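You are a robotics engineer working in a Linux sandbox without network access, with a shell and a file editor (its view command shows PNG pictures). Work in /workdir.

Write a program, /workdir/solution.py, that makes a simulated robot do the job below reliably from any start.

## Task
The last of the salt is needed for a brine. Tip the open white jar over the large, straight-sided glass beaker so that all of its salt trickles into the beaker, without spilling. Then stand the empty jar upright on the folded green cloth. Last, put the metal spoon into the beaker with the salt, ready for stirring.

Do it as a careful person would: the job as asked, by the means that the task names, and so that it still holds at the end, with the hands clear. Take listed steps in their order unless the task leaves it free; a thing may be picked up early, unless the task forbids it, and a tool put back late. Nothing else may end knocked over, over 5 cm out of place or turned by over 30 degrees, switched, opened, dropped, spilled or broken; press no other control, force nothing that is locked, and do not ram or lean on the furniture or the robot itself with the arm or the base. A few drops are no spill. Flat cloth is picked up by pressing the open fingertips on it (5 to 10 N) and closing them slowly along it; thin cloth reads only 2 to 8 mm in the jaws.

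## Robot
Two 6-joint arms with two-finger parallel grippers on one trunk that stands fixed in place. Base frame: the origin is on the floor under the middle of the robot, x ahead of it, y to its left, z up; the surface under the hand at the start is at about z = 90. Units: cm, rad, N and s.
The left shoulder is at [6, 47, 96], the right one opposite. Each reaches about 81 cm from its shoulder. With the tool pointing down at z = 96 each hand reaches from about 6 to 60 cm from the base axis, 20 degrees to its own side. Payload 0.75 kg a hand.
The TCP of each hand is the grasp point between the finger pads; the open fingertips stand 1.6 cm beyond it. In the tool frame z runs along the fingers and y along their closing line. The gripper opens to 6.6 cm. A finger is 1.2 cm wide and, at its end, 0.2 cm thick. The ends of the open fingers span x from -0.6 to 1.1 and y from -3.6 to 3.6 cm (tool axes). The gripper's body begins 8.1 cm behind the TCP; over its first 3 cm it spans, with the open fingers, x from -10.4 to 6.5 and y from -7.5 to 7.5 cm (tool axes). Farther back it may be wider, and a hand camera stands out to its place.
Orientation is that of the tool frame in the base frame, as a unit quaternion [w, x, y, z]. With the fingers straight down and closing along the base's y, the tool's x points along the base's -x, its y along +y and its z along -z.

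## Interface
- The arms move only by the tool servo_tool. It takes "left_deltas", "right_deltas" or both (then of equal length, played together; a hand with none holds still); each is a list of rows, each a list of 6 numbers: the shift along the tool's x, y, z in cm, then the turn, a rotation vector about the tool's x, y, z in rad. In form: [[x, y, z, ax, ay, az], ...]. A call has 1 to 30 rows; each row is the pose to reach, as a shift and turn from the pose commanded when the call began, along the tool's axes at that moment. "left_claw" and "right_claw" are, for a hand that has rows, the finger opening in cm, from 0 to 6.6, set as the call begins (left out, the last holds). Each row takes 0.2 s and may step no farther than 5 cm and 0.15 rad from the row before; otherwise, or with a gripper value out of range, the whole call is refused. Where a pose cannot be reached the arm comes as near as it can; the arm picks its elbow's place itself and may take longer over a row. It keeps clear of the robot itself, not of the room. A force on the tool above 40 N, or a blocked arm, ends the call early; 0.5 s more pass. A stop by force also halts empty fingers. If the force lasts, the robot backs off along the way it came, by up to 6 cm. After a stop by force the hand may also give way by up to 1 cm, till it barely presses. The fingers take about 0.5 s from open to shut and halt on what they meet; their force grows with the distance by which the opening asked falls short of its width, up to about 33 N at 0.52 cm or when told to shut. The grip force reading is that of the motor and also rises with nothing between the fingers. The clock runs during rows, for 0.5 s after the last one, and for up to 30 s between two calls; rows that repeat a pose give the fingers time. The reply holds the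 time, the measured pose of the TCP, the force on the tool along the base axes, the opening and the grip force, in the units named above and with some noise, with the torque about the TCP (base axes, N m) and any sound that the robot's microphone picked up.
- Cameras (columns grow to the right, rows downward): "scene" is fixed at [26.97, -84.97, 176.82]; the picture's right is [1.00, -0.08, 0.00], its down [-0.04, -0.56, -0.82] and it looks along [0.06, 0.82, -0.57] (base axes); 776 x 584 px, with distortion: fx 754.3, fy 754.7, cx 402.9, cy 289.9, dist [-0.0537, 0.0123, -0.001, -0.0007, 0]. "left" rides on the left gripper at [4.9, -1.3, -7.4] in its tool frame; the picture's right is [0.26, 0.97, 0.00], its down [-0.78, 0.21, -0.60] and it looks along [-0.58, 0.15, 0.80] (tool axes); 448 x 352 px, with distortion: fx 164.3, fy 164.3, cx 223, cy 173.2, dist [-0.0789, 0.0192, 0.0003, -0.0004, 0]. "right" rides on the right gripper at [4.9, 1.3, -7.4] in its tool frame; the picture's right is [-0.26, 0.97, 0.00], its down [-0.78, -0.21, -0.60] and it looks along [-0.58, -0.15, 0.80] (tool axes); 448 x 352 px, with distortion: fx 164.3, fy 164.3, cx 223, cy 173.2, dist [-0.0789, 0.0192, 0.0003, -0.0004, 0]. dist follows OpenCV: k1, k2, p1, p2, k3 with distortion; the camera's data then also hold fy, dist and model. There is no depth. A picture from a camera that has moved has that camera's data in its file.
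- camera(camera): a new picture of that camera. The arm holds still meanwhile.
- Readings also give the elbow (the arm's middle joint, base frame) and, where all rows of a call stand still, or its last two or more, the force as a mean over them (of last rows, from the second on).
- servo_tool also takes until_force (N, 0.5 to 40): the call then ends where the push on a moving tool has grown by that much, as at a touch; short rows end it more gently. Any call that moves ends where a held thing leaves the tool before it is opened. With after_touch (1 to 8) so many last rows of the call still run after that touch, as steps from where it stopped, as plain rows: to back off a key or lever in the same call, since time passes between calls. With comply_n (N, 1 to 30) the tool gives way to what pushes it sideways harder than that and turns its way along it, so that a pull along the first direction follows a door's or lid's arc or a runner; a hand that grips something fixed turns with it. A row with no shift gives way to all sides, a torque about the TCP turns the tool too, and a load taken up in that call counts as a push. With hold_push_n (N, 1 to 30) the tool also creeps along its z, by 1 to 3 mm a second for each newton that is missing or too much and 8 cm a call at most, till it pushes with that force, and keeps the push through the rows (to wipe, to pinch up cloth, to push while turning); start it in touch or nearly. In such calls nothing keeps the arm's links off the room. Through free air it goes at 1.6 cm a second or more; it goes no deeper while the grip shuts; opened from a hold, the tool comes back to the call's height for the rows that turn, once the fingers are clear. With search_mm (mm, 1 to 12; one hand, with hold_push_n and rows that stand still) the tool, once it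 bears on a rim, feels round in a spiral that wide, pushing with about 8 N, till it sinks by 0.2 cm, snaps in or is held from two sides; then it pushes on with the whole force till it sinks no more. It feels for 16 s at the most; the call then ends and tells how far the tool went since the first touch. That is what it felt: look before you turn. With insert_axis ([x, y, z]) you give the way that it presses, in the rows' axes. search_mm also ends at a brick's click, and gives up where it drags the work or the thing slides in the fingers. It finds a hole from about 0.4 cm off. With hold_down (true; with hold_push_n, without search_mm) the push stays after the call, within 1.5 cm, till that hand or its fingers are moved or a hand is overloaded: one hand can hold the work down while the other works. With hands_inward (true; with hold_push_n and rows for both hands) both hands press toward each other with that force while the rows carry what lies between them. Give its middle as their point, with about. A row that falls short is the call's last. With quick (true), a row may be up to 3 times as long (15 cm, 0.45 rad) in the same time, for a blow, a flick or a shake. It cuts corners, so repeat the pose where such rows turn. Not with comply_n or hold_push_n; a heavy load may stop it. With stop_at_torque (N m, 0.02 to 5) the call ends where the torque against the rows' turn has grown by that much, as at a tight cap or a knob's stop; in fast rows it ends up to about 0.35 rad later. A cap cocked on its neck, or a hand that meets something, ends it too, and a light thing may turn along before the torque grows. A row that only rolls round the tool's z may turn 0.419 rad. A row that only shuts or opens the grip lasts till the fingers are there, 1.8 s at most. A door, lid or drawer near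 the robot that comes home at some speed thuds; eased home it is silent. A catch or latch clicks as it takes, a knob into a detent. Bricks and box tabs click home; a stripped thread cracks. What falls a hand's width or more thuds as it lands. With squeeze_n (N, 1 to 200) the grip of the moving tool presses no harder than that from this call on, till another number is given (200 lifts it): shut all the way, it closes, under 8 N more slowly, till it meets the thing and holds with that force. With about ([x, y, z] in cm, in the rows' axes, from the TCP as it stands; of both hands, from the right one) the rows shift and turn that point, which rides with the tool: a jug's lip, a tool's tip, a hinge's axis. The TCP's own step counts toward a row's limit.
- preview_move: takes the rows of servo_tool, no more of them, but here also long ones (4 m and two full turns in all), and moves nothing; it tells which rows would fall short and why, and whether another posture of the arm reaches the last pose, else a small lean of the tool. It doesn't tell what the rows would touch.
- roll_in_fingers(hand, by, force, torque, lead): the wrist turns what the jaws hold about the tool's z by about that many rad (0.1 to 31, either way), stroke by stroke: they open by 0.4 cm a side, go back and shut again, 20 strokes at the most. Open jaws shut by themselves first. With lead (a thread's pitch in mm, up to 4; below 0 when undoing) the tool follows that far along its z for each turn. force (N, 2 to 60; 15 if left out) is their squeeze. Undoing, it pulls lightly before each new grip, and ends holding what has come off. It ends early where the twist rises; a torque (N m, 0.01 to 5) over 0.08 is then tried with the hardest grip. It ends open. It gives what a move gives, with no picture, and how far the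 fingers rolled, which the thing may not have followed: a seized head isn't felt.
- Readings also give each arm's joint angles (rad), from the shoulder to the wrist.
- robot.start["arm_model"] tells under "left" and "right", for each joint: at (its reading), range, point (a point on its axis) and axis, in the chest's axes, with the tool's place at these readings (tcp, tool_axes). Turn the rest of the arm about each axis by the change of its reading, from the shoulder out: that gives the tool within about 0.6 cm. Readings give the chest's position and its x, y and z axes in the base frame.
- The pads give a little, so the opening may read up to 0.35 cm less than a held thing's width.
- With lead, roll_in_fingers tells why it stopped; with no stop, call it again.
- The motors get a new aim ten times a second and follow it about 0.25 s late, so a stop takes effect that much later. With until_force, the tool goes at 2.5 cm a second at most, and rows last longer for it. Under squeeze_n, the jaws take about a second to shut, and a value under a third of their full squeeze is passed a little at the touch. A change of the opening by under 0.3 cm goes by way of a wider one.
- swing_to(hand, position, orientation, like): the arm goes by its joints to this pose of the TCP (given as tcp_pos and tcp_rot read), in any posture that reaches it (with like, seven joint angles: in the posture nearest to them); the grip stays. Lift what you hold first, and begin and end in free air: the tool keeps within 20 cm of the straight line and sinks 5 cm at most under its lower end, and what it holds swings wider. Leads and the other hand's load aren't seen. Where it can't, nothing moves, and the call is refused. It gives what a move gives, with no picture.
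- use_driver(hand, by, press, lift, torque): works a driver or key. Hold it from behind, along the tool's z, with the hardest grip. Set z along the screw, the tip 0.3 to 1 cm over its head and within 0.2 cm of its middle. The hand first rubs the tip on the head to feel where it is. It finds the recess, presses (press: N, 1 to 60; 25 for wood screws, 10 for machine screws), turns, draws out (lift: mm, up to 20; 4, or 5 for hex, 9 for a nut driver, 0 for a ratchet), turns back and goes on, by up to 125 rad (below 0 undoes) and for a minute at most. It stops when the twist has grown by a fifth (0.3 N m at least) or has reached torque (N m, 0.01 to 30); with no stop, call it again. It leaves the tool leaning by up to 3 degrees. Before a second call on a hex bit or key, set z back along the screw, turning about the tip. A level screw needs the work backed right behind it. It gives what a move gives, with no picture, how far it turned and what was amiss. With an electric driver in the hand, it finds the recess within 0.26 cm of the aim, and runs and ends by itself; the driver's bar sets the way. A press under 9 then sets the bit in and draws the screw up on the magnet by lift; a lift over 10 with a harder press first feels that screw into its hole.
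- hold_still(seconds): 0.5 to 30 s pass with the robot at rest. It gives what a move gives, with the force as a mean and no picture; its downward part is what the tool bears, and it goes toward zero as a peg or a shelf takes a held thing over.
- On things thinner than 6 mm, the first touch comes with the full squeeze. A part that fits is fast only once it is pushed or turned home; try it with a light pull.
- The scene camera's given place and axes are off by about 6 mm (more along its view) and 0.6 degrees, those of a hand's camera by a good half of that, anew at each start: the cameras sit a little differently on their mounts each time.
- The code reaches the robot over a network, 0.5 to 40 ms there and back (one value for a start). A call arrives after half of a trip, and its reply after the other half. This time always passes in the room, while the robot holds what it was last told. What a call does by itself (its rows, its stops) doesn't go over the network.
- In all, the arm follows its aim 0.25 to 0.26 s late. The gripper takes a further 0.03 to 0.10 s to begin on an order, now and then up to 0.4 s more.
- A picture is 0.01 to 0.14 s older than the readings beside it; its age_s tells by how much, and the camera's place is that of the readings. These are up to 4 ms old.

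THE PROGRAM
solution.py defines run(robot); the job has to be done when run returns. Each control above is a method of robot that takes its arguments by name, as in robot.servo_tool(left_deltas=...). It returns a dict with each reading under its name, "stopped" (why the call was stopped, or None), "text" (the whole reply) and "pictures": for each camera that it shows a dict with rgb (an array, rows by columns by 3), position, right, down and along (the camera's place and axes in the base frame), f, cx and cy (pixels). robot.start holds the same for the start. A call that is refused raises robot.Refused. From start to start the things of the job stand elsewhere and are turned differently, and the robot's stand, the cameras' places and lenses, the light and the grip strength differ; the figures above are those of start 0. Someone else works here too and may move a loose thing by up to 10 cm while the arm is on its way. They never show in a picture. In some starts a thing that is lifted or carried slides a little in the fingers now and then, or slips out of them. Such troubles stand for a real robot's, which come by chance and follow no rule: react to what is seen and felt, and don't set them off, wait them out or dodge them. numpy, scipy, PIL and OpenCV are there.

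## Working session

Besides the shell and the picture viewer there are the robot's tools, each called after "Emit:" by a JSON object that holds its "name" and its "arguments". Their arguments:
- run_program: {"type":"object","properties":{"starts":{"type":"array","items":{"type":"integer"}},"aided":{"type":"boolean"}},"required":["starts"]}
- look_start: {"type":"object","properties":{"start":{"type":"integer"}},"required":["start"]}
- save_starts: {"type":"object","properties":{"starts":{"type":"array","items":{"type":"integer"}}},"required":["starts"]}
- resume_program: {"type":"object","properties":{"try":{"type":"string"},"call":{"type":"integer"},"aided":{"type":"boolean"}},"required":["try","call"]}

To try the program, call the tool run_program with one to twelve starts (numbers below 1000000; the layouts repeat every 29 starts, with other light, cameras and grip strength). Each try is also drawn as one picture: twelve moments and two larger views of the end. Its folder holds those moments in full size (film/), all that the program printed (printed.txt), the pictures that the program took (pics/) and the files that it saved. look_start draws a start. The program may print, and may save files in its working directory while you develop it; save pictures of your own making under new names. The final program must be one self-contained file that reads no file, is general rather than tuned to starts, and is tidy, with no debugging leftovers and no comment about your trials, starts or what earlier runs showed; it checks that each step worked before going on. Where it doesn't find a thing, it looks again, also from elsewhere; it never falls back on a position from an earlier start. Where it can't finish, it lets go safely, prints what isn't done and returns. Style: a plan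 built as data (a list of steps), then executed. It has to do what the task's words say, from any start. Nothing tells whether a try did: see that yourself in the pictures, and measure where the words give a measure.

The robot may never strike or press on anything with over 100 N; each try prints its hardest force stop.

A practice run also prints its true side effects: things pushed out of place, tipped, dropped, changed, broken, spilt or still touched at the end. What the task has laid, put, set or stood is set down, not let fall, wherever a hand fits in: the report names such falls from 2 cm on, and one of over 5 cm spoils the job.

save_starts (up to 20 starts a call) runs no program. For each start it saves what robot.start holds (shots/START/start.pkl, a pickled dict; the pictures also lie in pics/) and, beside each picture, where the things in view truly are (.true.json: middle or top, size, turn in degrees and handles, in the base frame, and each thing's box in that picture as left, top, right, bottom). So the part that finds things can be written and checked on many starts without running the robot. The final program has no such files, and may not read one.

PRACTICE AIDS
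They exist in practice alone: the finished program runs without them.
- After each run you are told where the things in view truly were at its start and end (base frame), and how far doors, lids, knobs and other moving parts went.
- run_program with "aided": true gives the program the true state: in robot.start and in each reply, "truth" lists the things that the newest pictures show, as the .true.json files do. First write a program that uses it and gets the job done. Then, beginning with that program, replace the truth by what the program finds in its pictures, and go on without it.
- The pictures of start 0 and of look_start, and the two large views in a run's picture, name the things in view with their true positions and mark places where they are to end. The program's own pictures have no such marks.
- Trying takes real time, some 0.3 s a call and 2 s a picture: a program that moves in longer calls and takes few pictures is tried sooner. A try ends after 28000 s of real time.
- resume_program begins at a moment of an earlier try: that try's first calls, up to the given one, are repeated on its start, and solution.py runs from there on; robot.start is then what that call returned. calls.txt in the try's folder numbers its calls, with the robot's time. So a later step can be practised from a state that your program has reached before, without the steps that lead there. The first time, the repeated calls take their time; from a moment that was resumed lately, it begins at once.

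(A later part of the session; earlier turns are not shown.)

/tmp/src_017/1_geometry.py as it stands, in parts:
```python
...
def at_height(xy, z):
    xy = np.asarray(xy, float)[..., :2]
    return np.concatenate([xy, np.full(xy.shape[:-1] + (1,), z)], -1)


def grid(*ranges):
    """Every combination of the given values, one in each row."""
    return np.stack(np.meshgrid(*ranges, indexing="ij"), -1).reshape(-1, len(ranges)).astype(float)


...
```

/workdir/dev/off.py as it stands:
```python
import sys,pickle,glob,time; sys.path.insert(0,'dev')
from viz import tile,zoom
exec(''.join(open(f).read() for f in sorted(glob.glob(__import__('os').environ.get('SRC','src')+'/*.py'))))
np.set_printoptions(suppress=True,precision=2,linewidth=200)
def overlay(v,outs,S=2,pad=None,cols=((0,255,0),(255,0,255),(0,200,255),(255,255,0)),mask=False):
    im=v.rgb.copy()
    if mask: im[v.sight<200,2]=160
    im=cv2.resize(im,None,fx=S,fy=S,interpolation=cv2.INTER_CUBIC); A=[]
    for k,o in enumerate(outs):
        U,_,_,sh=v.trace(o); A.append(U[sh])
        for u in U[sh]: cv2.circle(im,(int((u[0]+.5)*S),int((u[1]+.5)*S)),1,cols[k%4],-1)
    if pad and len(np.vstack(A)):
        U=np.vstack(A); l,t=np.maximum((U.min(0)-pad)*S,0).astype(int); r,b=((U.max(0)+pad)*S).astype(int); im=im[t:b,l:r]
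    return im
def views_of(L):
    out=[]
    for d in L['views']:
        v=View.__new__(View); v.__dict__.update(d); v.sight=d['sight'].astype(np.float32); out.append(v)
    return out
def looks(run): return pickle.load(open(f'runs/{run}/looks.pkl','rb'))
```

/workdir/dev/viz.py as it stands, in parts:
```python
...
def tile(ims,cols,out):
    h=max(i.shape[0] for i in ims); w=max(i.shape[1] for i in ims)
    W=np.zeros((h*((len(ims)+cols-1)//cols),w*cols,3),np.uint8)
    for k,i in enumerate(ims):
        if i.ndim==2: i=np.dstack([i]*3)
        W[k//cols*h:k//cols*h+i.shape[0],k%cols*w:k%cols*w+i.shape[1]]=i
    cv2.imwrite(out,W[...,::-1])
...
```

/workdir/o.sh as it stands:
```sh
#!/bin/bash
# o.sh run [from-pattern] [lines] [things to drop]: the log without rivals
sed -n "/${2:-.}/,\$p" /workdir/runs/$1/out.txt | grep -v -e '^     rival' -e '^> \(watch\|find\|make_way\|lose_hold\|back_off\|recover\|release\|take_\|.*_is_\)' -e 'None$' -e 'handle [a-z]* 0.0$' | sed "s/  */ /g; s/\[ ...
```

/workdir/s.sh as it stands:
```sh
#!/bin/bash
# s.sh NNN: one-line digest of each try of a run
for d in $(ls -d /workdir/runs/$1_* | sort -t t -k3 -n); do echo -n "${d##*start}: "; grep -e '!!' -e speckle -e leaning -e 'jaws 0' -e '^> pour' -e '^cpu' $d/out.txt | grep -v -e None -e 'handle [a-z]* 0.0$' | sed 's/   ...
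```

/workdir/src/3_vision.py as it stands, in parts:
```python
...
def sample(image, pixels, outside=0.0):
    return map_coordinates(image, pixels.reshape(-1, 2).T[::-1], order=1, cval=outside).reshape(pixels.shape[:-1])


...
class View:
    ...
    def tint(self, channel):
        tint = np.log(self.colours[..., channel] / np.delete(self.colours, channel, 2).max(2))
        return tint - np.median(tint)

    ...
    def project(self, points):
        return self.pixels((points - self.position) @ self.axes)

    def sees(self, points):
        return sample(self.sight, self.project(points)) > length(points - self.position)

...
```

Emit:
{"name": "run_program", "arguments": {"starts": [112,113,114,115,116,117,118,119,120,121,122,123]}}

```text
start 112: the program ran to its end; ended at 246 s after 165 calls; force stops 0; side effects: none; picture: runs/022_start112/film.png
truly, at the start (base frame, cm): salt jar middle [41.5, 4.1, 94.1], turned -105.0 degrees; large beaker middle [50.1, -10.4, 95.6], turned 46.0 degrees; folded cleaning cloth middle [43.7, 23.8, 91.0], turned -96.0 degrees; sample spoon middle [35.0, -18.2, 90.7], turned 0.0 degrees; analytical balance door middle [38.2, -35.2, 111.8], turned to 0.0 degrees (shut 0.0, open 100.0); analytical balance tare key middle [29.0, -40.0, 95.6], slid to -0.0 (shut 0.0, open 0.2); plastic beaker middle [39.0, -73.0, 95.6], turned 100.0 degrees; analytical balance middle [43.8, -35.0, 109.2], turned 0.0 degrees; analytical balance weighing pan middle [47.0, -35.0, 97.0], slid to -0.0 (shut 0.0, open 0.1); standards drawer middle [41.5, 38.3, 74.7], slid to 0.0 (shut 0.0, open 38.0)
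truly, at the end (base frame, cm): salt jar middle [43.9, 24.0, 96.2], turned -56.0 degrees; large beaker middle [50.1, -10.4, 95.6], turned 46.0 degrees; folded cleaning cloth middle [43.7, 23.8, 91.0], turned -96.0 degrees; sample spoon middle [51.7, -11.0, 96.9], turned 168.0 degrees; analytical balance door middle [38.2, -35.2, 111.8], turned to 0.0 degrees (shut 0.0, open 100.0); lid middle [53.0, 5.8, 90.7], turned 0.0 degrees; analytical balance tare key middle [29.0, -40.0, 95.6], slid to -0.0 (shut 0.0, open 0.2); analytical balance middle [43.8, -35.0, 109.2], turned 0.0 degrees; analytical balance weighing pan middle [47.0, -35.0, 97.0], slid to -0.0 (shut 0.0, open 0.1)
truly, parts that move: analytical balance door turns from 0 (shut) to 100 (open) degrees: 0 at the start, 0 to 0 on the way, 0 at the end; analytical balance tare key slides from 0 (shut) to 2 (open) mm: -0 at the start, -0 to -0 on the way, -0 at the end; analytical balance weighing pan slides from 0 (shut) to 1 (open) mm: -0 at the start, -0 to -0 on the way, -0 at the end; standards drawer slides from 0 (shut) to 380 (open) mm: 0 at the start, 0 to 0 on the way, 0 at the end; archive drawer slides from 0 (shut) to 380 (open) mm: 0 at the start, 0 to 0 on the way, 0 at the end
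To put the spoon into the beaker: the right arm did not get there: stopped in row 9 (right hand): the held thing left the tool; the commanded pose is now the measured one.
Done: the salt and the spoon are in the beaker, and the jar stands on the cloth.

start 113: the program ran to its end; ended at 213 s after 136 calls; force stops 0; side effects: none; picture: runs/022_start113/film.png
truly, at the start (base frame, cm): salt jar middle [36.6, 25.9, 94.1], turned 87.0 degrees; large beaker middle [48.9, 1.0, 95.6], turned 46.0 degrees; folded cleaning cloth middle [30.9, 44.8, 91.0], turned 87.0 degrees; sample spoon middle [35.8, 5.3, 90.7], turned -101.0 degrees; analytical balance door middle [38.2, -25.2, 111.8], turned to 0.0 degrees (shut 0.0, open 100.0); analytical balance tare key middle [29.0, -30.0, 95.6], slid to -0.0 (shut 0.0, open 0.2); plastic beaker middle [39.0, -63.0, 95.6], turned 100.0 degrees; analytical balance middle [43.8, -25.0, 109.2], turned 0.0 degrees; lid middle [53.0, 18.1, 90.7], turned 0.0 degrees
truly, at the end (base frame, cm): salt jar middle [30.6, 44.6, 96.2], turned -143.0 degrees; large beaker middle [48.9, 1.0, 95.6], turned 46.0 degrees; folded cleaning cloth middle [30.9, 44.8, 91.0], turned 87.0 degrees; sample spoon middle [49.4, -0.9, 97.0], turned 123.0 degrees; analytical balance door middle [38.2, -25.2, 111.8], turned to 0.0 degrees (shut 0.0, open 100.0); analytical balance middle [43.8, -25.0, 109.2], turned 0.0 degrees; analytical balance tare key middle [29.0, -30.0, 95.6], slid to -0.0 (shut 0.0, open 0.2); analytical balance weighing pan middle [47.0, -25.0, 97.0], slid to -0.0 (shut 0.0, open 0.1); lid middle [53.0, 18.1, 90.7], turned 0.0 degrees
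truly, parts that move: analytical balance door turns from 0 (shut) to 100 (open) degrees: 0 at the start, 0 to 0 on the way, 0 at the end; analytical balance tare key slides from 0 (shut) to 2 (open) mm: -0 at the start, -0 to -0 on the way, -0 at the end; analytical balance weighing pan slides from 0 (shut) to 1 (open) mm: -0 at the start, -0 to -0 on the way, -0 at the end
To put the spoon into the beaker: the spoon is no longer between the fingers.
Done: the salt and the spoon are in the beaker, and the jar stands on the cloth.

start 114: the program ran to its end; ended at 213 s after 136 calls; force stops 0; side effects: none; picture: runs/022_start114/film.png
truly, at the start (base frame, cm): salt jar middle [34.9, 4.0, 94.1], turned -171.0 degrees; large beaker middle [46.2, -6.4, 95.6], turned -10.0 degrees; folded cleaning cloth middle [32.9, 33.3, 91.0], turned -75.0 degrees; sample spoon middle [34.9, -13.0, 90.7], turned 76.0 degrees; analytical balance door middle [38.2, -40.2, 111.8], turned to 0.0 degrees (shut 0.0, open 100.0); analytical balance tare key middle [29.0, -45.0, 95.6], slid to -0.0 (shut 0.0, open 0.2); analytical balance middle [43.8, -40.0, 109.2], turned 0.0 degrees; analytical balance weighing pan middle [47.0, -40.0, 97.0], slid to -0.0 (shut 0.0, open 0.1); plastic beaker middle [39.0, -78.0, 95.6], turned 100.0 degrees; standards drawer middle [41.5, 33.3, 74.7], slid to 0.0 (shut 0.0, open 38.0)
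truly, at the end (base frame, cm): salt jar middle [32.9, 33.6, 96.2], turned -86.0 degrees; large beaker middle [46.2, -6.4, 95.6], turned -10.0 degrees; folded cleaning cloth middle [32.9, 33.3, 91.0], turned -75.0 degrees; sample spoon middle [48.2, -5.7, 97.2], turned -150.0 degrees; analytical balance door middle [38.2, -40.2, 111.8], turned to 0.0 degrees (shut 0.0, open 100.0); analytical balance middle [43.8, -40.0, 109.2], turned 0.0 degrees; analytical balance weighing pan middle [47.0, -40.0, 97.0], slid to -0.0 (shut 0.0, open 0.1); lid middle [53.0, 4.1, 90.7], turned 0.0 degrees
truly, parts that move: analytical balance door turns from 0 (shut) to 100 (open) degrees: 0 at the start, 0 to 0 on the way, 0 at the end; analytical balance tare key slides from 0 (shut) to 2 (open) mm: -0 at the start, -0 to -0 on the way, -0 at the end; analytical balance weighing pan slides from 0 (shut) to 1 (open) mm: -0 at the start, -0 to -0 on the way, -0 at the end; standards drawer slides from 0 (shut) to 380 (open) mm: 0 at the start, 0 to 0 on the way, 0 at the end; archive drawer slides from 0 (shut) to 380 (open) mm: 0 at the start, 0 to 0 on the way, 0 at the end
Done: the salt and the spoon are in the beaker, and the jar stands on the cloth.

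start 115: the program ran to its end; ended at 349 s after 301 calls; force stops 0; side effects: salt jar was dropped, not set down; picture: runs/022_start115/film.png
truly, at the start (base frame, cm): salt jar middle [35.9, 5.1, 94.1], turned 105.0 degrees; large beaker middle [46.1, -7.8, 95.6], turned -162.0 degrees; folded cleaning cloth middle [45.0, 25.4, 91.0], turned -127.0 degrees; sample spoon middle [30.6, -9.2, 90.7], turned 62.0 degrees; analytical balance door middle [38.2, -35.2, 111.8], turned to 0.0 degrees (shut 0.0, open 100.0); analytical balance tare key middle [29.0, -40.0, 95.6], slid to -0.0 (shut 0.0, open 0.2); plastic beaker middle [39.0, -73.0, 95.6], turned 100.0 degrees; analytical balance middle [43.8, -35.0, 109.2], turned 0.0 degrees; analytical balance weighing pan middle [47.0, -35.0, 97.0], slid to -0.0 (shut 0.0, open 0.1); standards drawer middle [41.5, 38.3, 74.7], slid to 0.0 (shut 0.0, open 38.0)
truly, at the end (base frame, cm): salt jar middle [52.0, 15.0, 94.8], turned 162.0 degrees; large beaker middle [46.1, -7.8, 95.6], turned -162.0 degrees; folded cleaning cloth middle [44.9, 25.4, 91.0], turned -127.0 degrees; sample spoon middle [30.6, -9.2, 90.7], turned 62.0 degrees; analytical balance door middle [38.2, -35.2, 111.8], turned to 0.0 degrees (shut 0.0, open 100.0); analytical balance tare key middle [29.0, -40.0, 95.6], slid to -0.0 (shut 0.0, open 0.2); analytical balance middle [43.8, -35.0, 109.2], turned 0.0 degrees; analytical balance weighing pan middle [47.0, -35.0, 97.0], slid to -0.0 (shut 0.0, open 0.1); standards drawer middle [41.5, 38.3, 74.7], slid to 0.0 (shut 0.0, open 38.0); archive drawer middle [41.5, -21.5, 74.7], slid to 0.0 (shut 0.0, open 38.0)
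truly, parts that move: analytical balance door turns from 0 (shut) to 100 (open) degrees: 0 at the start, 0 to 0 on the way, 0 at the end; analytical balance tare key slides from 0 (shut) to 2 (open) mm: -0 at the start, -0 to -0 on the way, -0 at the end; analytical balance weighing pan slides from 0 (shut) to 1 (open) mm: -0 at the start, -0 to -0 on the way, -0 at the end; standards drawer slides from 0 (shut) to 380 (open) mm: 0 at the start, 0 to 0 on the way, 0 at the end; archive drawer slides from 0 (shut) to 380 (open) mm: 0 at the start, 0 to 0 on the way, 0 at the end
To stand the jar on the cloth: the left arm did not get there: stopped in row 13 (left hand): the held thing left the tool; the commanded pose is now the measured one.
To stand the jar on the cloth: the jar is nowhere to be seen.
To stand the jar on the cloth: the jar is nowhere to be seen.
To stand the jar on the cloth: the jar is nowhere to be seen.
To stand the jar on the cloth: the jar is nowhere to be seen.
To stand the jar on the cloth: the jar is nowhere to be seen.
To stand the jar on the cloth: the jar is nowhere to be seen.
Not done: stand the jar on the cloth; leave no salt in the jar; put the spoon into the beaker.

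start 116: the program ran to its end; ended at 212 s after 132 calls; force stops 0; side effects: none; picture: runs/022_start116/film.png
truly, at the start (base frame, cm): salt jar middle [38.0, 25.0, 94.1], turned 26.0 degrees; large beaker middle [52.4, 7.1, 95.6], turned 95.0 degrees; folded cleaning cloth middle [34.5, 45.9, 91.0], turned -2.0 degrees; sample spoon middle [32.1, -2.5, 90.7], turned 4.0 degrees; analytical balance door middle [38.2, -40.2, 111.8], turned to 0.0 degrees (shut 0.0, open 100.0); analytical balance tare key middle [29.0, -45.0, 95.6], slid to -0.0 (shut 0.0, open 0.2); analytical balance middle [43.8, -40.0, 109.2], turned 0.0 degrees; analytical balance weighing pan middle [47.0, -40.0, 97.0], slid to -0.0 (shut 0.0, open 0.1); plastic beaker middle [39.0, -78.0, 95.6], turned 100.0 degrees; lid middle [53.0, 21.9, 90.7], turned 0.0 degrees; standards drawer middle [41.5, 33.3, 74.7], slid to 0.0 (shut 0.0, open 38.0)
truly, at the end (base frame, cm): salt jar middle [34.2, 45.4, 96.2], turned 140.0 degrees; large beaker middle [52.4, 7.1, 95.6], turned 95.0 degrees; folded cleaning cloth middle [34.5, 45.9, 91.0], turned -2.0 degrees; sample spoon middle [53.8, 6.1, 96.9], turned 172.0 degrees; lid middle [53.0, 21.9, 90.7], turned 0.0 degrees; analytical balance door middle [38.2, -40.2, 111.8], turned to 0.0 degrees (shut 0.0, open 100.0); standards drawer middle [41.5, 33.3, 74.7], slid to 0.0 (shut 0.0, open 38.0); analytical balance middle [43.8, -40.0, 109.2], turned 0.0 degrees; analytical balance weighing pan middle [47.0, -40.0, 97.0], slid to -0.0 (shut 0.0, open 0.1)
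truly, parts that move: analytical balance door turns from 0 (shut) to 100 (open) degrees: 0 at the start, 0 to 0 on the way, 0 at the end; analytical balance tare key slides from 0 (shut) to 2 (open) mm: -0 at the start, -0 to -0 on the way, -0 at the end; analytical balance weighing pan slides from 0 (shut) to 1 (open) mm: -0 at the start, -0 to -0 on the way, -0 at the end; standards drawer slides from 0 (shut) to 380 (open) mm: 0 at the start, 0 to 0 on the way, 0 at the end; archive drawer slides from 0 (shut) to 380 (open) mm: 0 at the start, 0 to 0 on the way, 0 at the end
Done: the salt and the spoon are in the beaker, and the jar stands on the cloth.

start 117: the program ran to its end; ended at 344 s after 228 calls; force stops 0; side effects: none; picture: runs/022_start117/film.png
truly, at the start (base frame, cm): salt jar middle [36.0, 23.4, 94.1], turned -103.0 degrees; large beaker middle [56.6, 4.4, 95.6], turned -6.0 degrees; folded cleaning cloth middle [53.1, 43.3, 91.0], turned 22.0 degrees; sample spoon middle [46.6, -11.9, 90.7], turned 119.0 degrees; analytical balance door middle [43.2, -40.2, 111.8], turned to 0.0 degrees (shut 0.0, open 100.0); analytical balance tare key middle [34.0, -45.0, 95.6], slid to -0.0 (shut 0.0, open 0.2); analytical balance middle [48.8, -40.0, 109.2], turned 0.0 degrees; analytical balance weighing pan middle [52.0, -40.0, 97.0], slid to -0.0 (shut 0.0, open 0.1); plastic beaker middle [44.0, -78.0, 95.6], turned 100.0 degrees; lid middle [58.0, 23.0, 90.7], turned 0.0 degrees
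truly, at the end (base frame, cm): salt jar middle [52.7, 43.5, 96.2], turned -33.0 degrees; large beaker middle [56.6, 4.4, 95.6], turned -6.0 degrees; folded cleaning cloth middle [53.1, 43.3, 91.0], turned 22.0 degrees; sample spoon middle [54.8, 5.2, 96.9], turned -60.0 degrees; analytical balance middle [48.8, -40.0, 109.2], turned 0.0 degrees; lid middle [58.0, 23.0, 90.7], turned 0.0 degrees; analytical balance tare key middle [34.0, -45.0, 95.6], slid to -0.0 (shut 0.0, open 0.2)
truly, parts that move: analytical balance door turns from 0 (shut) to 100 (open) degrees: 0 at the start, 0 to 0 on the way, 0 at the end; analytical balance tare key slides from 0 (shut) to 2 (open) mm: -0 at the start, -0 to -0 on the way, -0 at the end; analytical balance weighing pan slides from 0 (shut) to 1 (open) mm: -0 at the start, -0 to -0 on the way, -0 at the end; standards drawer slides from 0 (shut) to 380 (open) mm: 0 at the start, 0 to 0 on the way, 0 at the end; archive drawer slides from 0 (shut) to 380 (open) mm: 0 at the start, 0 to 0 on the way, 0 at the end
To put the spoon into the beaker: the right arm did not get there: stopped in row 16 (right hand): the held thing left the tool; the commanded pose is now the measured one.
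To put the spoon into the beaker: the right arm did not get there: stopped in row 19 (right hand): the held thing left the tool; the commanded pose is now the measured one.
To put the spoon into the beaker: the left arm did not get there: stopped in row 9 (left hand): the held thing left the tool; the commanded pose is now the measured one.
Done: the salt and the spoon are in the beaker, and the jar stands on the cloth.

start 118: the program ran to its end; ended at 322 s after 223 calls; force stops 0; side effects: none; picture: runs/022_start118/film.png
truly, at the start (base frame, cm): salt jar middle [44.4, 19.4, 94.1], turned 123.0 degrees; large beaker middle [55.7, -4.9, 95.6], turned 100.0 degrees; folded cleaning cloth middle [48.4, 38.3, 91.0], turned -160.0 degrees; sample spoon middle [36.8, -11.9, 90.7], turned 132.0 degrees; analytical balance door middle [43.2, -35.2, 111.8], turned to 0.0 degrees (shut 0.0, open 100.0); analytical balance tare key middle [34.0, -40.0, 95.6], slid to -0.0 (shut 0.0, open 0.2); analytical balance middle [48.8, -35.0, 109.2], turned 0.0 degrees; analytical balance weighing pan middle [52.0, -35.0, 97.0], slid to -0.0 (shut 0.0, open 0.1); plastic beaker middle [44.0, -73.0, 95.6], turned 100.0 degrees
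truly, at the end (base frame, cm): salt jar middle [48.3, 37.7, 96.2], turned -170.0 degrees; large beaker middle [55.7, -4.9, 95.6], turned 100.0 degrees; folded cleaning cloth middle [48.4, 38.3, 91.0], turned -160.0 degrees; sample spoon middle [57.3, -3.6, 97.1], turned -150.0 degrees; analytical balance door middle [43.2, -35.2, 111.8], turned to 0.0 degrees (shut 0.0, open 100.0); analytical balance middle [48.8, -35.0, 109.2], turned 0.0 degrees; lid middle [58.0, 5.0, 90.7], turned 0.0 degrees; analytical balance weighing pan middle [52.0, -35.0, 97.0], slid to -0.0 (shut 0.0, open 0.1); analytical balance tare key middle [34.0, -40.0, 95.6], slid to -0.0 (shut 0.0, open 0.2)
truly, parts that move: analytical balance door turns from 0 (shut) to 100 (open) degrees: 0 at the start, 0 to 0 on the way, 0 at the end; analytical balance tare key slides from 0 (shut) to 2 (open) mm: -0 at the start, -0 to -0 on the way, -0 at the end; analytical balance weighing pan slides from 0 (shut) to 1 (open) mm: -0 at the start, -0 to -0 on the way, -0 at the end; standards drawer slides from 0 (shut) to 380 (open) mm: 0 at the start, 0 to 0 on the way, 0 at the end; archive drawer slides from 0 (shut) to 380 (open) mm: 0 at the start, 0 to 0 on the way, 0 at the end
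To put the spoon into the beaker: the jaws shut to 0.02 cm, which doesn't fit the spoon.
To put the spoon into the beaker: the right arm did not get there: stopped in row 9 (right hand): the held thing left the tool; the commanded pose is now the measured one.
Done: the salt and the spoon are in the beaker, and the jar stands on the cloth.

start 119: the program ran to its end; ended at 301 s after 220 calls; force stops 0; side effects: none; picture: runs/022_start119/film.png
truly, at the start (base frame, cm): salt jar middle [47.5, 11.7, 94.1], turned -178.0 degrees; large beaker middle [63.1, -9.1, 95.6], turned 128.0 degrees; folded cleaning cloth middle [54.9, 34.5, 91.0], turned 145.0 degrees; sample spoon middle [46.1, -7.7, 90.7], turned -127.0 degrees; analytical balance door middle [48.2, -40.2, 111.8], turned to 0.0 degrees (shut 0.0, open 100.0); analytical balance tare key middle [39.0, -45.0, 95.6], slid to -0.0 (shut 0.0, open 0.2); analytical balance middle [53.8, -40.0, 109.2], turned 0.0 degrees; analytical balance weighing pan middle [57.0, -40.0, 97.0], slid to -0.0 (shut 0.0, open 0.1); plastic beaker middle [49.0, -78.0, 95.6], turned 100.0 degrees
truly, at the end (base frame, cm): salt jar middle [55.3, 33.3, 96.2], turned -179.0 degrees; large beaker middle [63.1, -9.1, 95.6], turned 128.0 degrees; folded cleaning cloth middle [54.9, 34.5, 91.0], turned 145.0 degrees; sample spoon middle [65.1, -9.1, 97.0], turned -158.0 degrees; lid middle [66.3, 10.0, 90.7], turned 0.0 degrees; analytical balance door middle [48.2, -40.2, 111.8], turned to 0.0 degrees (shut 0.0, open 100.0); analytical balance middle [53.8, -40.0, 109.2], turned 0.0 degrees; analytical balance weighing pan middle [57.0, -40.0, 97.0], slid to -0.0 (shut 0.0, open 0.1); analytical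 balance tare key middle [39.0, -45.0, 95.6], slid to -0.0 (shut 0.0, open 0.2); archive drawer middle [51.5, -26.5, 74.7], slid to 0.0 (shut 0.0, open 38.0)
truly, parts that move: analytical balance door turns from 0 (shut) to 100 (open) degrees: 0 at the start, 0 to 0 on the way, 0 at the end; analytical balance tare key slides from 0 (shut) to 2 (open) mm: -0 at the start, -0 to -0 on the way, -0 at the end; analytical balance weighing pan slides from 0 (shut) to 1 (open) mm: -0 at the start, -0 to -0 on the way, -0 at the end; standards drawer slides from 0 (shut) to 380 (open) mm: 0 at the start, 0 to 0 on the way, 0 at the end; archive drawer slides from 0 (shut) to 380 (open) mm: 0 at the start, 0 to 0 on the way, 0 at the end
Done: the salt and the spoon are in the beaker, and the jar stands on the cloth.

start 120: the program ran to its end; ended at 210 s after 139 calls; force stops 0; side effects: none; picture: runs/022_start120/film.png
truly, at the start (base frame, cm): salt jar middle [41.3, 18.2, 94.1], turned -104.0 degrees; large beaker middle [35.7, 3.7, 95.6], turned 101.0 degrees; folded cleaning cloth middle [49.9, 46.7, 91.0], turned 33.0 degrees; sample spoon middle [37.8, -6.7, 90.7], turned 15.0 degrees; analytical balance door middle [43.2, -35.2, 111.8], turned to 0.0 degrees (shut 0.0, open 100.0); analytical balance tare key middle [34.0, -40.0, 95.6], slid to -0.0 (shut 0.0, open 0.2); analytical balance middle [48.8, -35.0, 109.2], turned 0.0 degrees; analytical balance weighing pan middle [52.0, -35.0, 97.0], slid to -0.0 (shut 0.0, open 0.1); plastic beaker middle [44.0, -73.0, 95.6], turned 100.0 degrees
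truly, at the end (base frame, cm): salt jar middle [49.7, 46.8, 96.2], turned -53.0 degrees; large beaker middle [35.7, 3.7, 95.6], turned 101.0 degrees; folded cleaning cloth middle [49.9, 46.7, 91.0], turned 33.0 degrees; sample spoon middle [36.3, 4.7, 96.7], turned -77.0 degrees; analytical balance door middle [43.2, -35.2, 111.8], turned to 0.0 degrees (shut 0.0, open 100.0); lid middle [54.7, 15.0, 90.7], turned 0.0 degrees; analytical balance middle [48.8, -35.0, 109.2], turned 0.0 degrees
truly, parts that move: analytical balance door turns from 0 (shut) to 100 (open) degrees: 0 at the start, 0 to 0 on the way, 0 at the end; analytical balance tare key slides from 0 (shut) to 2 (open) mm: -0 at the start, -0 to -0 on the way, -0 at the end; analytical balance weighing pan slides from 0 (shut) to 1 (open) mm: -0 at the start, -0 to -0 on the way, -0 at the end; standards drawer slides from 0 (shut) to 380 (open) mm: 0 at the start, 0 to 0 on the way, 0 at the end; archive drawer slides from 0 (shut) to 380 (open) mm: 0 at the start, 0 to 0 on the way, 0 at the end
To put the spoon into the beaker: the spoon or the beaker is no longer where it was.
Done: the salt and the spoon are in the beaker, and the jar stands on the cloth.

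start 121: the program ran to its end; ended at 348 s after 296 calls; force stops 0; side effects: none; picture: runs/022_start121/film.png
truly, at the start (base frame, cm): salt jar middle [44.5, 8.3, 94.1], turned -128.0 degrees; large beaker middle [59.4, -11.7, 95.6], turned -155.0 degrees; folded cleaning cloth middle [70.0, 32.7, 91.0], turned -86.0 degrees; sample spoon middle [40.1, -9.5, 90.7], turned 53.0 degrees; analytical balance door middle [43.2, -40.2, 111.8], turned to 0.0 degrees (shut 0.0, open 100.0); analytical balance tare key middle [34.0, -45.0, 95.6], slid to -0.0 (shut 0.0, open 0.2); analytical balance middle [48.8, -40.0, 109.2], turned 0.0 degrees; analytical balance weighing pan middle [52.0, -40.0, 97.0], slid to -0.0 (shut 0.0, open 0.1); plastic beaker middle [44.0, -78.0, 95.6], turned 100.0 degrees
truly, at the end (base frame, cm): salt jar middle [57.3, 2.0, 94.1], turned -177.0 degrees; large beaker middle [59.4, -11.7, 95.6], turned -155.0 degrees; folded cleaning cloth middle [70.0, 32.7, 91.0], turned -86.0 degrees; sample spoon middle [40.1, -9.5, 90.7], turned 53.0 degrees; analytical balance door middle [43.2, -40.2, 111.8], turned to 0.0 degrees (shut 0.0, open 100.0); analytical balance middle [48.8, -40.0, 109.2], turned 0.0 degrees; analytical balance weighing pan middle [52.0, -40.0, 97.0], slid to -0.0 (shut 0.0, open 0.1); lid middle [69.3, 10.0, 90.7], turned 0.0 degrees
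truly, parts that move: analytical balance door turns from 0 (shut) to 100 (open) degrees: 0 at the start, 0 to 0 on the way, 0 at the end; analytical balance tare key slides from 0 (shut) to 2 (open) mm: -0 at the start, -0 to -0 on the way, -0 at the end; analytical balance weighing pan slides from 0 (shut) to 1 (open) mm: -0 at the start, -0 to -0 on the way, -0 at the end; standards drawer slides from 0 (shut) to 380 (open) mm: 0 at the start, 0 to 0 on the way, 0 at the end; archive drawer slides from 0 (shut) to 380 (open) mm: 0 at the start, 0 to 0 on the way, 0 at the end
To stand the jar on the cloth: the cloth is nowhere to be seen.
To stand the jar on the cloth: the cloth is nowhere to be seen.
To stand the jar on the cloth: the cloth is nowhere to be seen.
To stand the jar on the cloth: the cloth is nowhere to be seen.
To stand the jar on the cloth: the cloth is nowhere to be seen.
To stand the jar on the cloth: the cloth is nowhere to be seen.
Not done: stand the jar on the cloth; leave no salt in the jar; put the spoon into the beaker.

start 122: the program ran to its end; ended at 262 s after 167 calls; force stops 0; side effects: none; picture: runs/022_start122/film.png
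truly, at the start (base frame, cm): salt jar middle [32.6, -4.0, 94.1], turned -162.0 degrees; large beaker middle [50.4, -10.4, 95.6], turned 154.0 degrees; folded cleaning cloth middle [39.4, 30.0, 91.0], turned -24.0 degrees; sample spoon middle [37.3, -17.9, 90.7], turned 106.0 degrees; analytical balance door middle [38.2, -40.2, 111.8], turned to 0.0 degrees (shut 0.0, open 100.0); analytical balance tare key middle [29.0, -45.0, 95.6], slid to -0.0 (shut 0.0, open 0.2); analytical balance middle [43.8, -40.0, 109.2], turned 0.0 degrees; analytical balance weighing pan middle [47.0, -40.0, 97.0], slid to -0.0 (shut 0.0, open 0.1); plastic beaker middle [39.0, -78.0, 95.6], turned 100.0 degrees; standards drawer middle [41.5, 33.3, 74.7], slid to 0.0 (shut 0.0, open 38.0)
truly, at the end (base frame, cm): salt jar middle [39.1, 30.1, 96.2], turned -94.0 degrees; large beaker middle [50.4, -10.4, 95.6], turned 154.0 degrees; folded cleaning cloth middle [39.4, 30.0, 91.0], turned -24.0 degrees; sample spoon middle [52.0, -9.5, 97.3], turned -153.0 degrees; analytical balance door middle [38.2, -40.2, 111.8], turned to 0.0 degrees (shut 0.0, open 100.0); analytical balance middle [43.8, -40.0, 109.2], turned 0.0 degrees; lid middle [53.0, 5.4, 90.7], turned 0.0 degrees; analytical balance weighing pan middle [47.0, -40.0, 97.0], slid to -0.0 (shut 0.0, open 0.1); analytical balance tare key middle [29.0, -45.0, 95.6], slid to -0.0 (shut 0.0, open 0.2)
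truly, parts that move: analytical balance door turns from 0 (shut) to 100 (open) degrees: 0 at the start, 0 to 0 on the way, 0 at the end; analytical balance tare key slides from 0 (shut) to 2 (open) mm: -0 at the start, -0 to -0 on the way, -0 at the end; analytical balance weighing pan slides from 0 (shut) to 1 (open) mm: -0 at the start, -0 to -0 on the way, -0 at the end; standards drawer slides from 0 (shut) to 380 (open) mm: 0 at the start, 0 to 0 on the way, 0 at the end; archive drawer slides from 0 (shut) to 380 (open) mm: 0 at the start, 0 to 0 on the way, 0 at the end
Done: the salt and the spoon are in the beaker, and the jar stands on the cloth.

start 123: the program ran to its end; ended at 294 s after 188 calls; force stops 0; side effects: none; picture: runs/022_start123/film.png
truly, at the start (base frame, cm): salt jar middle [41.5, 1.0, 94.1], turned 96.0 degrees; large beaker middle [49.4, -12.9, 95.6], turned -126.0 degrees; folded cleaning cloth middle [43.3, 31.5, 91.0], turned -169.0 degrees; sample spoon middle [34.7, -16.8, 90.7], turned 137.0 degrees; analytical balance door middle [38.2, -40.2, 111.8], turned to 0.0 degrees (shut 0.0, open 100.0); analytical balance tare key middle [29.0, -45.0, 95.6], slid to -0.0 (shut 0.0, open 0.2); analytical balance middle [43.8, -40.0, 109.2], turned 0.0 degrees; analytical balance weighing pan middle [47.0, -40.0, 97.0], slid to -0.0 (shut 0.0, open 0.1); plastic beaker middle [39.0, -78.0, 95.6], turned 100.0 degrees; standards drawer middle [41.5, 33.3, 74.7], slid to 0.0 (shut 0.0, open 38.0)
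truly, at the end (base frame, cm): salt jar middle [43.2, 31.2, 96.2], turned 150.0 degrees; large beaker middle [49.4, -12.9, 95.6], turned -126.0 degrees; folded cleaning cloth middle [43.3, 31.5, 91.0], turned -169.0 degrees; sample spoon middle [51.2, -12.1, 97.2], turned -152.0 degrees; analytical balance door middle [38.2, -40.2, 111.8], turned to 0.0 degrees (shut 0.0, open 100.0); analytical balance middle [43.8, -40.0, 109.2], turned 0.0 degrees; analytical balance weighing pan middle [47.0, -40.0, 97.0], slid to -0.0 (shut 0.0, open 0.1); lid middle [46.7, 10.0, 90.7], turned 0.0 degrees
truly, parts that move: analytical balance door turns from 0 (shut) to 100 (open) degrees: 0 at the start, 0 to 0 on the way, 0 at the end; analytical balance tare key slides from 0 (shut) to 2 (open) mm: -0 at the start, -0 to -0 on the way, -0 at the end; analytical balance weighing pan slides from 0 (shut) to 1 (open) mm: -0 at the start, -0 to -0 on the way, -0 at the end; standards drawer slides from 0 (shut) to 380 (open) mm: 0 at the start, 0 to 0 on the way, 0 at the end; archive drawer slides from 0 (shut) to 380 (open) mm: 0 at the start, 0 to 0 on the way, 0 at the end
To put the spoon into the beaker: the right arm did not get there: stopped in row 9 (right hand): the held thing left the tool; the commanded pose is now the measured one.
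Done: the salt and the spoon are in the beaker, and the jar stands on the cloth.
```

```bash
cd /workdir; ./s.sh 022; ./o.sh 022_start121 '^> stand_jar' 30 B; grep -c . runs/022_start121/out.txt; grep -o '| C.*' runs/022_start121/out.txt | uniq -c | head -20
```

```text
112: w6.11 P sps8.71 spl1.09 w0.72 !stop 9 (right hand): the held thing left the tool w0.7 hh0.75 cpu44 
113: w6.01 P sps8.49 spl0.72 !spoon is no longer between the fingers w0.64 hh0.56 cpu32 
114: w6.11 P sps8.73 spl0.88 w0.69 hh0.68 cpu34 
115: w6.04 P spr6.21 !stop 13 (left hand): the held thing left the tool !jar is nowhere to be seen !jar is nowhere to be seen !jar is nowhere to be seen !jar is nowhere to be seen !jar is nowhere to be seen !jar is nowhere to be seen cpu95 
116: w6.15 P spr3.16 spl0.81 w0.68 hh0.59 cpu33 
117: w6.11 P sps10.09 spl0.86 w0.55 !stop 16 (right hand): the held thing left the too !right hand has no room to draw back w0.44 !stop 19 (right hand): the held thing left the too w0.63 !stop 9 (left hand): the held thing left the tool; w0.68 hh0.57 cpu54 
118: w6.11 P spr5.48 spl1.02 w0.02 !jaws shut to 0.02 cm, which doesn't fit the spoon w0.67 !stop 9 (right hand): the held thing left the tool w0.57 w0.69 hh0.74 cpu54 
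119: w6.04 P spl9.6 w5.88 spl1.1 w0.49 w0.7 hh0.77 cpu47 
120: w6.11 P sps6.96 spl0.93 !spoon or the beaker moved w0.67 hh0.71 cpu37 
121: w5.96 P spl8.93 w6.1 nw nw nw nw !cloth is nowhere to be seen nw nw nw nw !cloth is nowhere to be seen nw nw nw nw !cloth is nowhere to be seen nw nw nw nw !cloth is nowhere to be seen nw nw nw nw !cloth is nowhere to be seen nw nw nw nw !cloth is nowhere to be seen cpu97 
122: w6.04 P spr6.55 spl0.68 w0.56 w0.7 hh0.65 cpu45 
123: w6.17 P spr7.78 spl0.8 w0.51 w0.72 !stop 9 (right hand): the held thing left the tool w0.67 hh0.65 cpu50 
> stand_jar
 look #130 slr 1.4s | J [57.9 2.1 97.6] held [-0.32 0. 1.12] [-0.99 0. -0.14] w6.1 | S24 [40.6 -9.3 90.7] s0.58 
!! the right arm has no clear way there
!! the right arm has no clear way there
!! the right arm has no clear way there
 r 176.2 [33.2 -18.9 112.5]
 look #134 slr 1.7s | J [58. 2.1 97.8] held [-0.32 0. 1.12] [-0.99 0. -0.14] w6.1 | S24 [40.7 -9.4 90.7] s0.57 r0.55 
 r 180.5 [33.2 -2.9 110.7]
 look #138 slr 1.6s | J [58. 2.1 97.8] held [-0.32 0. 1.12] [-0.99 0. -0.14] w6.1 | S24 [40.8 -9.4 90.7] s0.53 r0.58 
 r 184.7 [44.1 -14.4 110.6]
 look #142 slr 1.6s | J [58. 2. 97.9] held [-0.32 0. 1.12] [-0.99 0. -0.14] w6.1 | S24 [40.9 -9.5 90.7] s0.56 r0.70 
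 r 189.7 [28.3 -29.8 112.6]
 look #146 slr 1.7s | J [58. 2. 97.9] held [-0.32 0. 1.12] [-0.99 0. -0.14] w6.1 | S24 [40.9 -9.5 90.7] s0.58 r0.39 
 r 194.7 [39.9 -2.8 115.9]
 look #150 slr 1.6s | J [58. 2. 98.] held [-0.32 0. 1.12] [-0.99 0. -0.14] w6.1 | S24 [40.9 -9.5 90.7] s0.58 
!! the right arm has no clear way there
!! the cloth is nowhere to be seen
> hold_jar left
 look #153 slr 1.6s | J [58. 2. 98.] held [-0.32 0. 1.12] [-0.99 0. -0.14] w6.1 | S24 [40.9 -9.5 90.7] s0.59 
> stand_jar
 look #156 slr 1.2s | J [58. 2. 98.] held [-0.32 0. 1.12] [-0.99 0. -0.14] w6.1 | S24 [40.9 -9.5 90.7] s0.57 
!! the right arm has no clear way there
!! the right arm has no clear way there
!! the right arm has no clear way there
 r 201.8 [33.3 -18.9 112.6]
 look #160 slr 1.8s | J [58. 2. 98.] held [-0.32 0. 1.12] [-0.99 0. -0.14] w6.1 | S24 [40.9 -9.6 90.7] s0.59 r0.54 
 r 206.1 [33.2 -3.2 110.6]
 look #164 slr 1.6s | J [58. 2. 98.] held [-0.32 0. 1.12] [-0.99 0. -0.14] w6.1 | S24 [41. -9.6 90.7] s0.55 r0.54 
 r 210.1 [44.3 -14.4 110.8]
 look #168 slr 1.7s | J [58. 2. 98.] held [-0.32 0. 1.12] [-0.99 0. -0.14] w6.1 | S24 [41. -9.6 90.7] s0.57 r0.67 
356
      1 | C False L [69. 10.]
      1 | C [70.8 32.3] L [70.  8.]
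      1 | C False L [70. 10.]
      3 | C False L False
     15 | C False L [70. 10.]
      3 | C False L False
      1 | C False L [64.  8.]
      1 | C False L False
     43 | C False L [70. 10.]
```

View /workdir/runs/022_start115/film.png

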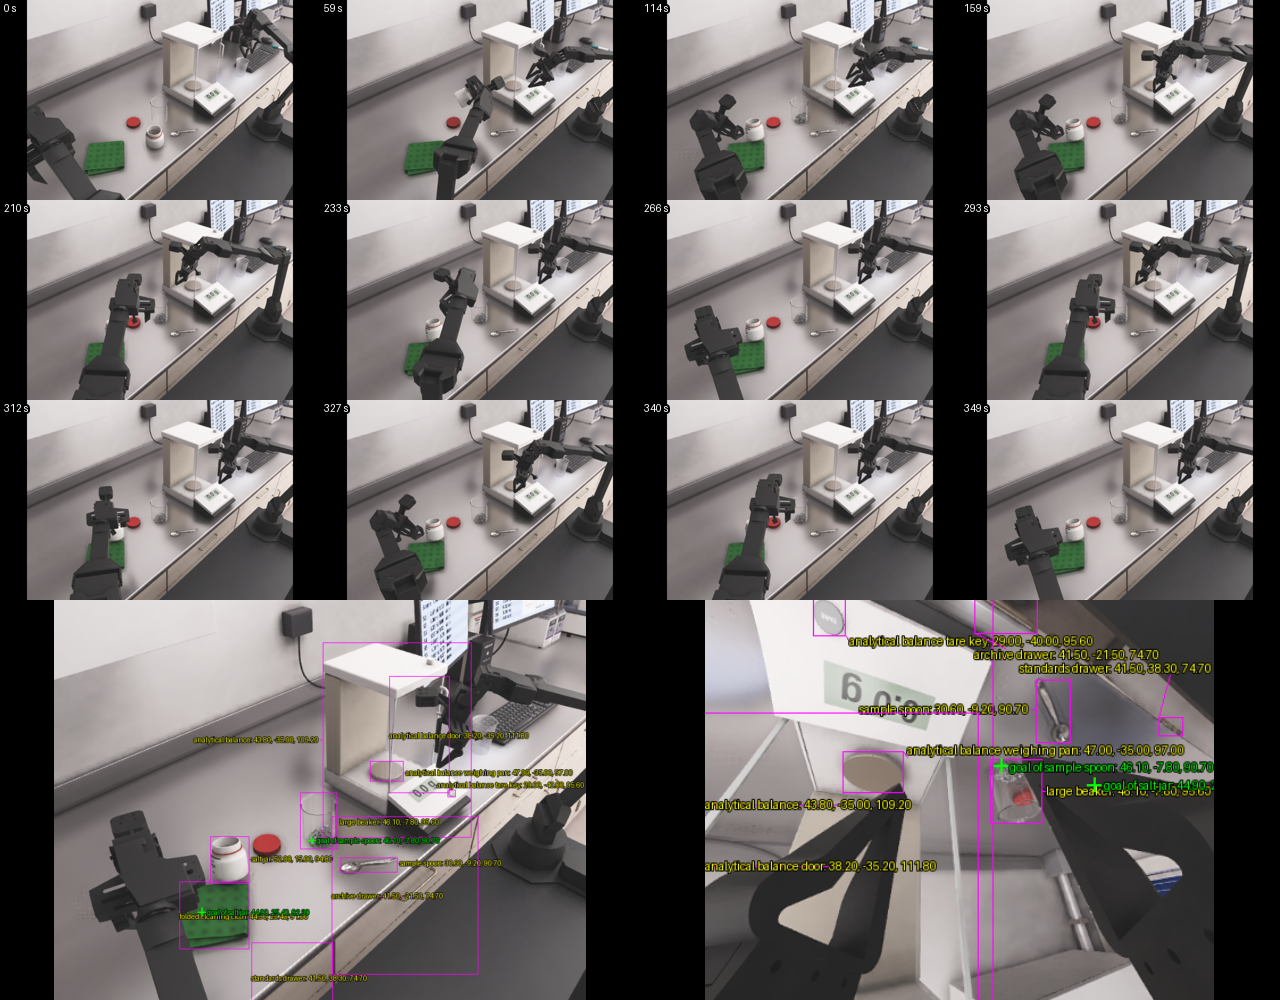

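```bash
cd /workdir && export OMP_NUM_THREADS=1 OPENBLAS_NUM_THREADS=1; python3 dev/replay.py runs/022_start121 160 & python3 dev/replay.py runs/022_start115 160; wait; cat > /tmp/v.py <<'E'
exec(open('dev/off.py').read())
Ls=looks('022_start121'); ims=[]
for L in [Ls[0]]+[L for L in Ls if L['k'] in (130,)]:
    v=views_of(L)[0]; print(v.camera)
    im=v.rgb.copy(); ims.append(im[150:450,0:450]); t=np.clip(v.tint(1)*400,0,255).astype(np.uint8); m=np.dstack([t,t,t]); m[v.sight<200,2]=160; ims.append(m[150:450,0:450])
    P=at_height(grid(np.arange(65,76,2),np.arange(28,38,2)),91); print(sample(v.tint(1),v.project(P)).round(2),v.sees(P).mean())
tile(ims,2,'pics/v.png')
E
python3 /tmp/v.py; sed -n 1,140p src/3_vision.py
```

```text
ended AssertionError()
runs/022_start115 35 160 302
ended AssertionError()
runs/022_start121 35 160 297
scene
[0.43 0.46 0.46 0.48 0.44 0.46 0.47 0.47 0.48 0.47 0.44 0.45 0.49 0.48 0.49 0.42 0.46 0.47 0.45 0.42 0.14 0.04 0.01 0.   0.   0.   0.   0.   0.   0.  ] 0.26666666666666666
scene
[0.42 0.46 0.46 0.47 0.44 0.45 0.45 0.47 0.48 0.47 0.42 0.44 0.48 0.45 0.47 0.41 0.45 0.46 0.43 0.41 0.21 0.05 0.02 0.   0.01 0.   0.   0.   0.   0.  ] 0.26666666666666666


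# ---------------------------------------------------------------- pictures

def sample(image, pixels, outside=0.0):
    return map_coordinates(image, pixels.reshape(-1, 2).T[::-1], order=1, cval=outside).reshape(pixels.shape[:-1])


def blurred(image, sigma):
    return cv2.GaussianBlur(image, (0, 0), float(sigma))


def across(directions):
    return unit(directions[..., ::-1] * [-1, 1])


def line_filters(angle):
    """Two kernels, for a step and for a thin line, whose normal has this angle."""
    y, x = np.mgrid[-5:6, -5:6]
    off, along = (x * np.cos(angle) + y * np.sin(angle)) / 0.8, (y * np.cos(angle) - x * np.sin(angle)) / 2
    bell = np.exp(-(off ** 2 + along ** 2) / 2)
    kernels = off * bell, (off ** 2 - np.average(off ** 2, weights=bell)) * bell
    return [kernel / np.abs(kernel).sum() for kernel in kernels]


DIRECTIONS = 16
LINE_FILTERS = [line_filters(k * np.pi / DIRECTIONS) for k in range(DIRECTIONS)]


class View:
    """One picture, the camera that took it, and how far each pixel sees before something known is in the way."""

    def __init__(self, camera, picture):
        self.camera, self.rgb = camera, picture["rgb"]
        self.focal, self.distortion = picture["f"], np.array(picture["dist"], float)
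        self.lens = np.array([[picture["f"], 0, picture["cx"]], [0, picture["fy"], picture["cy"]], [0, 0, 1.0]])
        self.position = np.array(picture["position"], float)
        self.axes = rotation(rotation_vector(np.stack([picture[k] for k in ("right", "down", "along")], 1)))
        self.sight = np.full(self.rgb.shape[:2], 300, np.float32)
        self.softened = {}

    @cached_property
    def colours(self):
        return blurred(self.rgb.astype(np.float32), 0.6) + 10

    @cached_property
    def grey(self):
        return np.log(self.colours.mean(2))

    def tint(self, channel):
        tint = np.log(self.colours[..., channel] / np.delete(self.colours, channel, 2).max(2))
        return tint - np.median(tint)

    @cached_property
    def red(self):
        return self.tint(0)

    @cached_property
    def lines(self):
        """How plainly (in percent) each pixel lies on a sharp line, however faint, of each direction."""
        detail = np.log(self.rgb.mean(2, dtype=np.float32) + 10)
        detail -= blurred(detail, 2)
        layers = np.empty((DIRECTIONS, *detail.shape), np.float32)
        for layer, pair in zip(layers, LINE_FILTERS):
            layer[:] = sum(cv2.filter2D(detail, -1, kernel) ** 2 for kernel in pair)
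        mean = layers.mean(0)
        usual = 2 * mean + np.median(mean) + 1e-7
        for layer in layers:
            layer[:] = 125 - 125 / (1 + (layer / usual) ** 3)
        layers -= layers.mean(0)
        return np.rint(layers, out=layers).astype(np.int8)

    def on_lines(self, pixels, normals, sigma):
        """How plainly these pixels lie within about sigma of lines with these normals (up to 1)."""
        sigma = 0.4 * 1.5 ** max(round(np.log(sigma / 0.4) / np.log(1.5)), 0)
        step = max(int(sigma), 1)
        if sigma not in self.softened:
            self.softened[sigma] = np.array([np.rint(blurred(np.float32(layer), sigma)[::step, ::step]).astype(np.int8)
                                             for layer in self.lines])
        layers = self.softened[sigma]
        direction = np.rint(bearing(normals) * DIRECTIONS / np.pi).astype(int) % DIRECTIONS
        at = np.clip(np.rint(pixels / step), 0, np.subtract(layers.shape[:0:-1], 1)).astype(int)
        return layers[direction, at[..., 1], at[..., 0]] / 100

    def pixels(self, local):
        """Pixels of points that are given in the camera's own frame."""
        k1, k2, p1, p2, k3 = self.distortion
        depth = np.maximum(local[..., 2], 1e-3)
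        x, y = local[..., 0] / depth, local[..., 1] / depth
        r2 = np.minimum(x * x + y * y, 9)
        gain = 1 + r2 * (k1 + r2 * (k2 + r2 * k3)) + 2 * np.clip(p1 * y + p2 * x, -0.1, 0.1)
        return np.stack([x * gain + p2 * r2, y * gain + p1 * r2], -1) * self.lens.diagonal()[:2] + self.lens[:2, 2]

    def project(self, points):
        return self.pixels((points - self.position) @ self.axes)

    def sees(self, points):
        return sample(self.sight, self.project(points)) > length(points - self.position)

    def trace(self, outline):
        """Pixels, normals, pixels per cm and visibility of an outline's points."""
        pixels, far = self.project(outline.points), length(outline.points - self.position)
        normals = across(self.project(outline.points + 0.01 * outline.tangents) - pixels)
        return pixels, normals, self.focal / far, outline.shown & (sample(self.sight, pixels) > far)

    def hide_behind(self, corners, far=None):
        """Note that a convex body with these corners is in the way."""
        pairs = np.array(list(itertools.combinations(corners, 2)))
        local = (np.linspace(pairs[:, 0], pairs[:, 1], 12).reshape(-1, 3) - self.position) @ self.axes
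        local = local[local[:, 2] > 0.38 * length(local)]
        if not len(local):
            return
        hull = cv2.convexHull(self.pixels(local).astype(np.int32))
        mask = cv2.fillConvexPoly(np.zeros(self.sight.shape, np.uint8), hull, 1)
        mask = cv2.dilate(mask, np.ones((7, 7))) > 0
        far = length(corners.mean(0) - self.position) if far is None else far
        self.sight[mask] = np.minimum(self.sight[mask], far)

    def hide_behind_balls(self, middles, radii):
        depth, far = (middles - self.position) @ self.axes[:, 2], length(middles - self.position)
        layer, pixels = self.sight.copy(), self.project(middles)
        for k in np.argsort(-far):
            if depth[k] > max(0.45 * far[k], 8):
                cv2.circle(layer, pixels[k].astype(int), int(self.focal * (radii[k] + 0.6) / depth[k]), far[k], -1)
        self.sight = np.minimum(self.sight, layer)

    def hide_colours(self):
        """Leave out what is red or green: glass and steel aren't."""
        self.sight[cv2.dilate(np.maximum(self.red, self.tint(1)), np.ones((5, 5))) > 0.25] = 0

    def straight_lines(self):
        """Each straight edge as the normal of its plane, its middle ray (camera frame) and its angle's spread."""
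        lens, size = self.lens.copy(), self.rgb.shape[1::-1]
        if self.camera != "scene":
            lens[:2] *= [1.3, 1.3, 1.45]
            size = tuple(int(1.45 * n) for n in size)
        maps = cv2.initUndistortRectifyMap(self.lens, self.distortion, None, lens, size, cv2.CV_32FC1)
        flat = cv2.remap(self.rgb.mean(2, dtype=np.float32), *maps, cv2.INTER_CUBIC, borderMode=cv2.BORDER_REPLICATE)
        flat = np.clip(128 + 2 * (flat - blurred(flat, 12)), 0, 255).astype(np.uint8)
        free = cv2.erode(cv2.remap(self.sight, *maps, cv2.INTER_NEAREST), np.ones((7, 7)))
```

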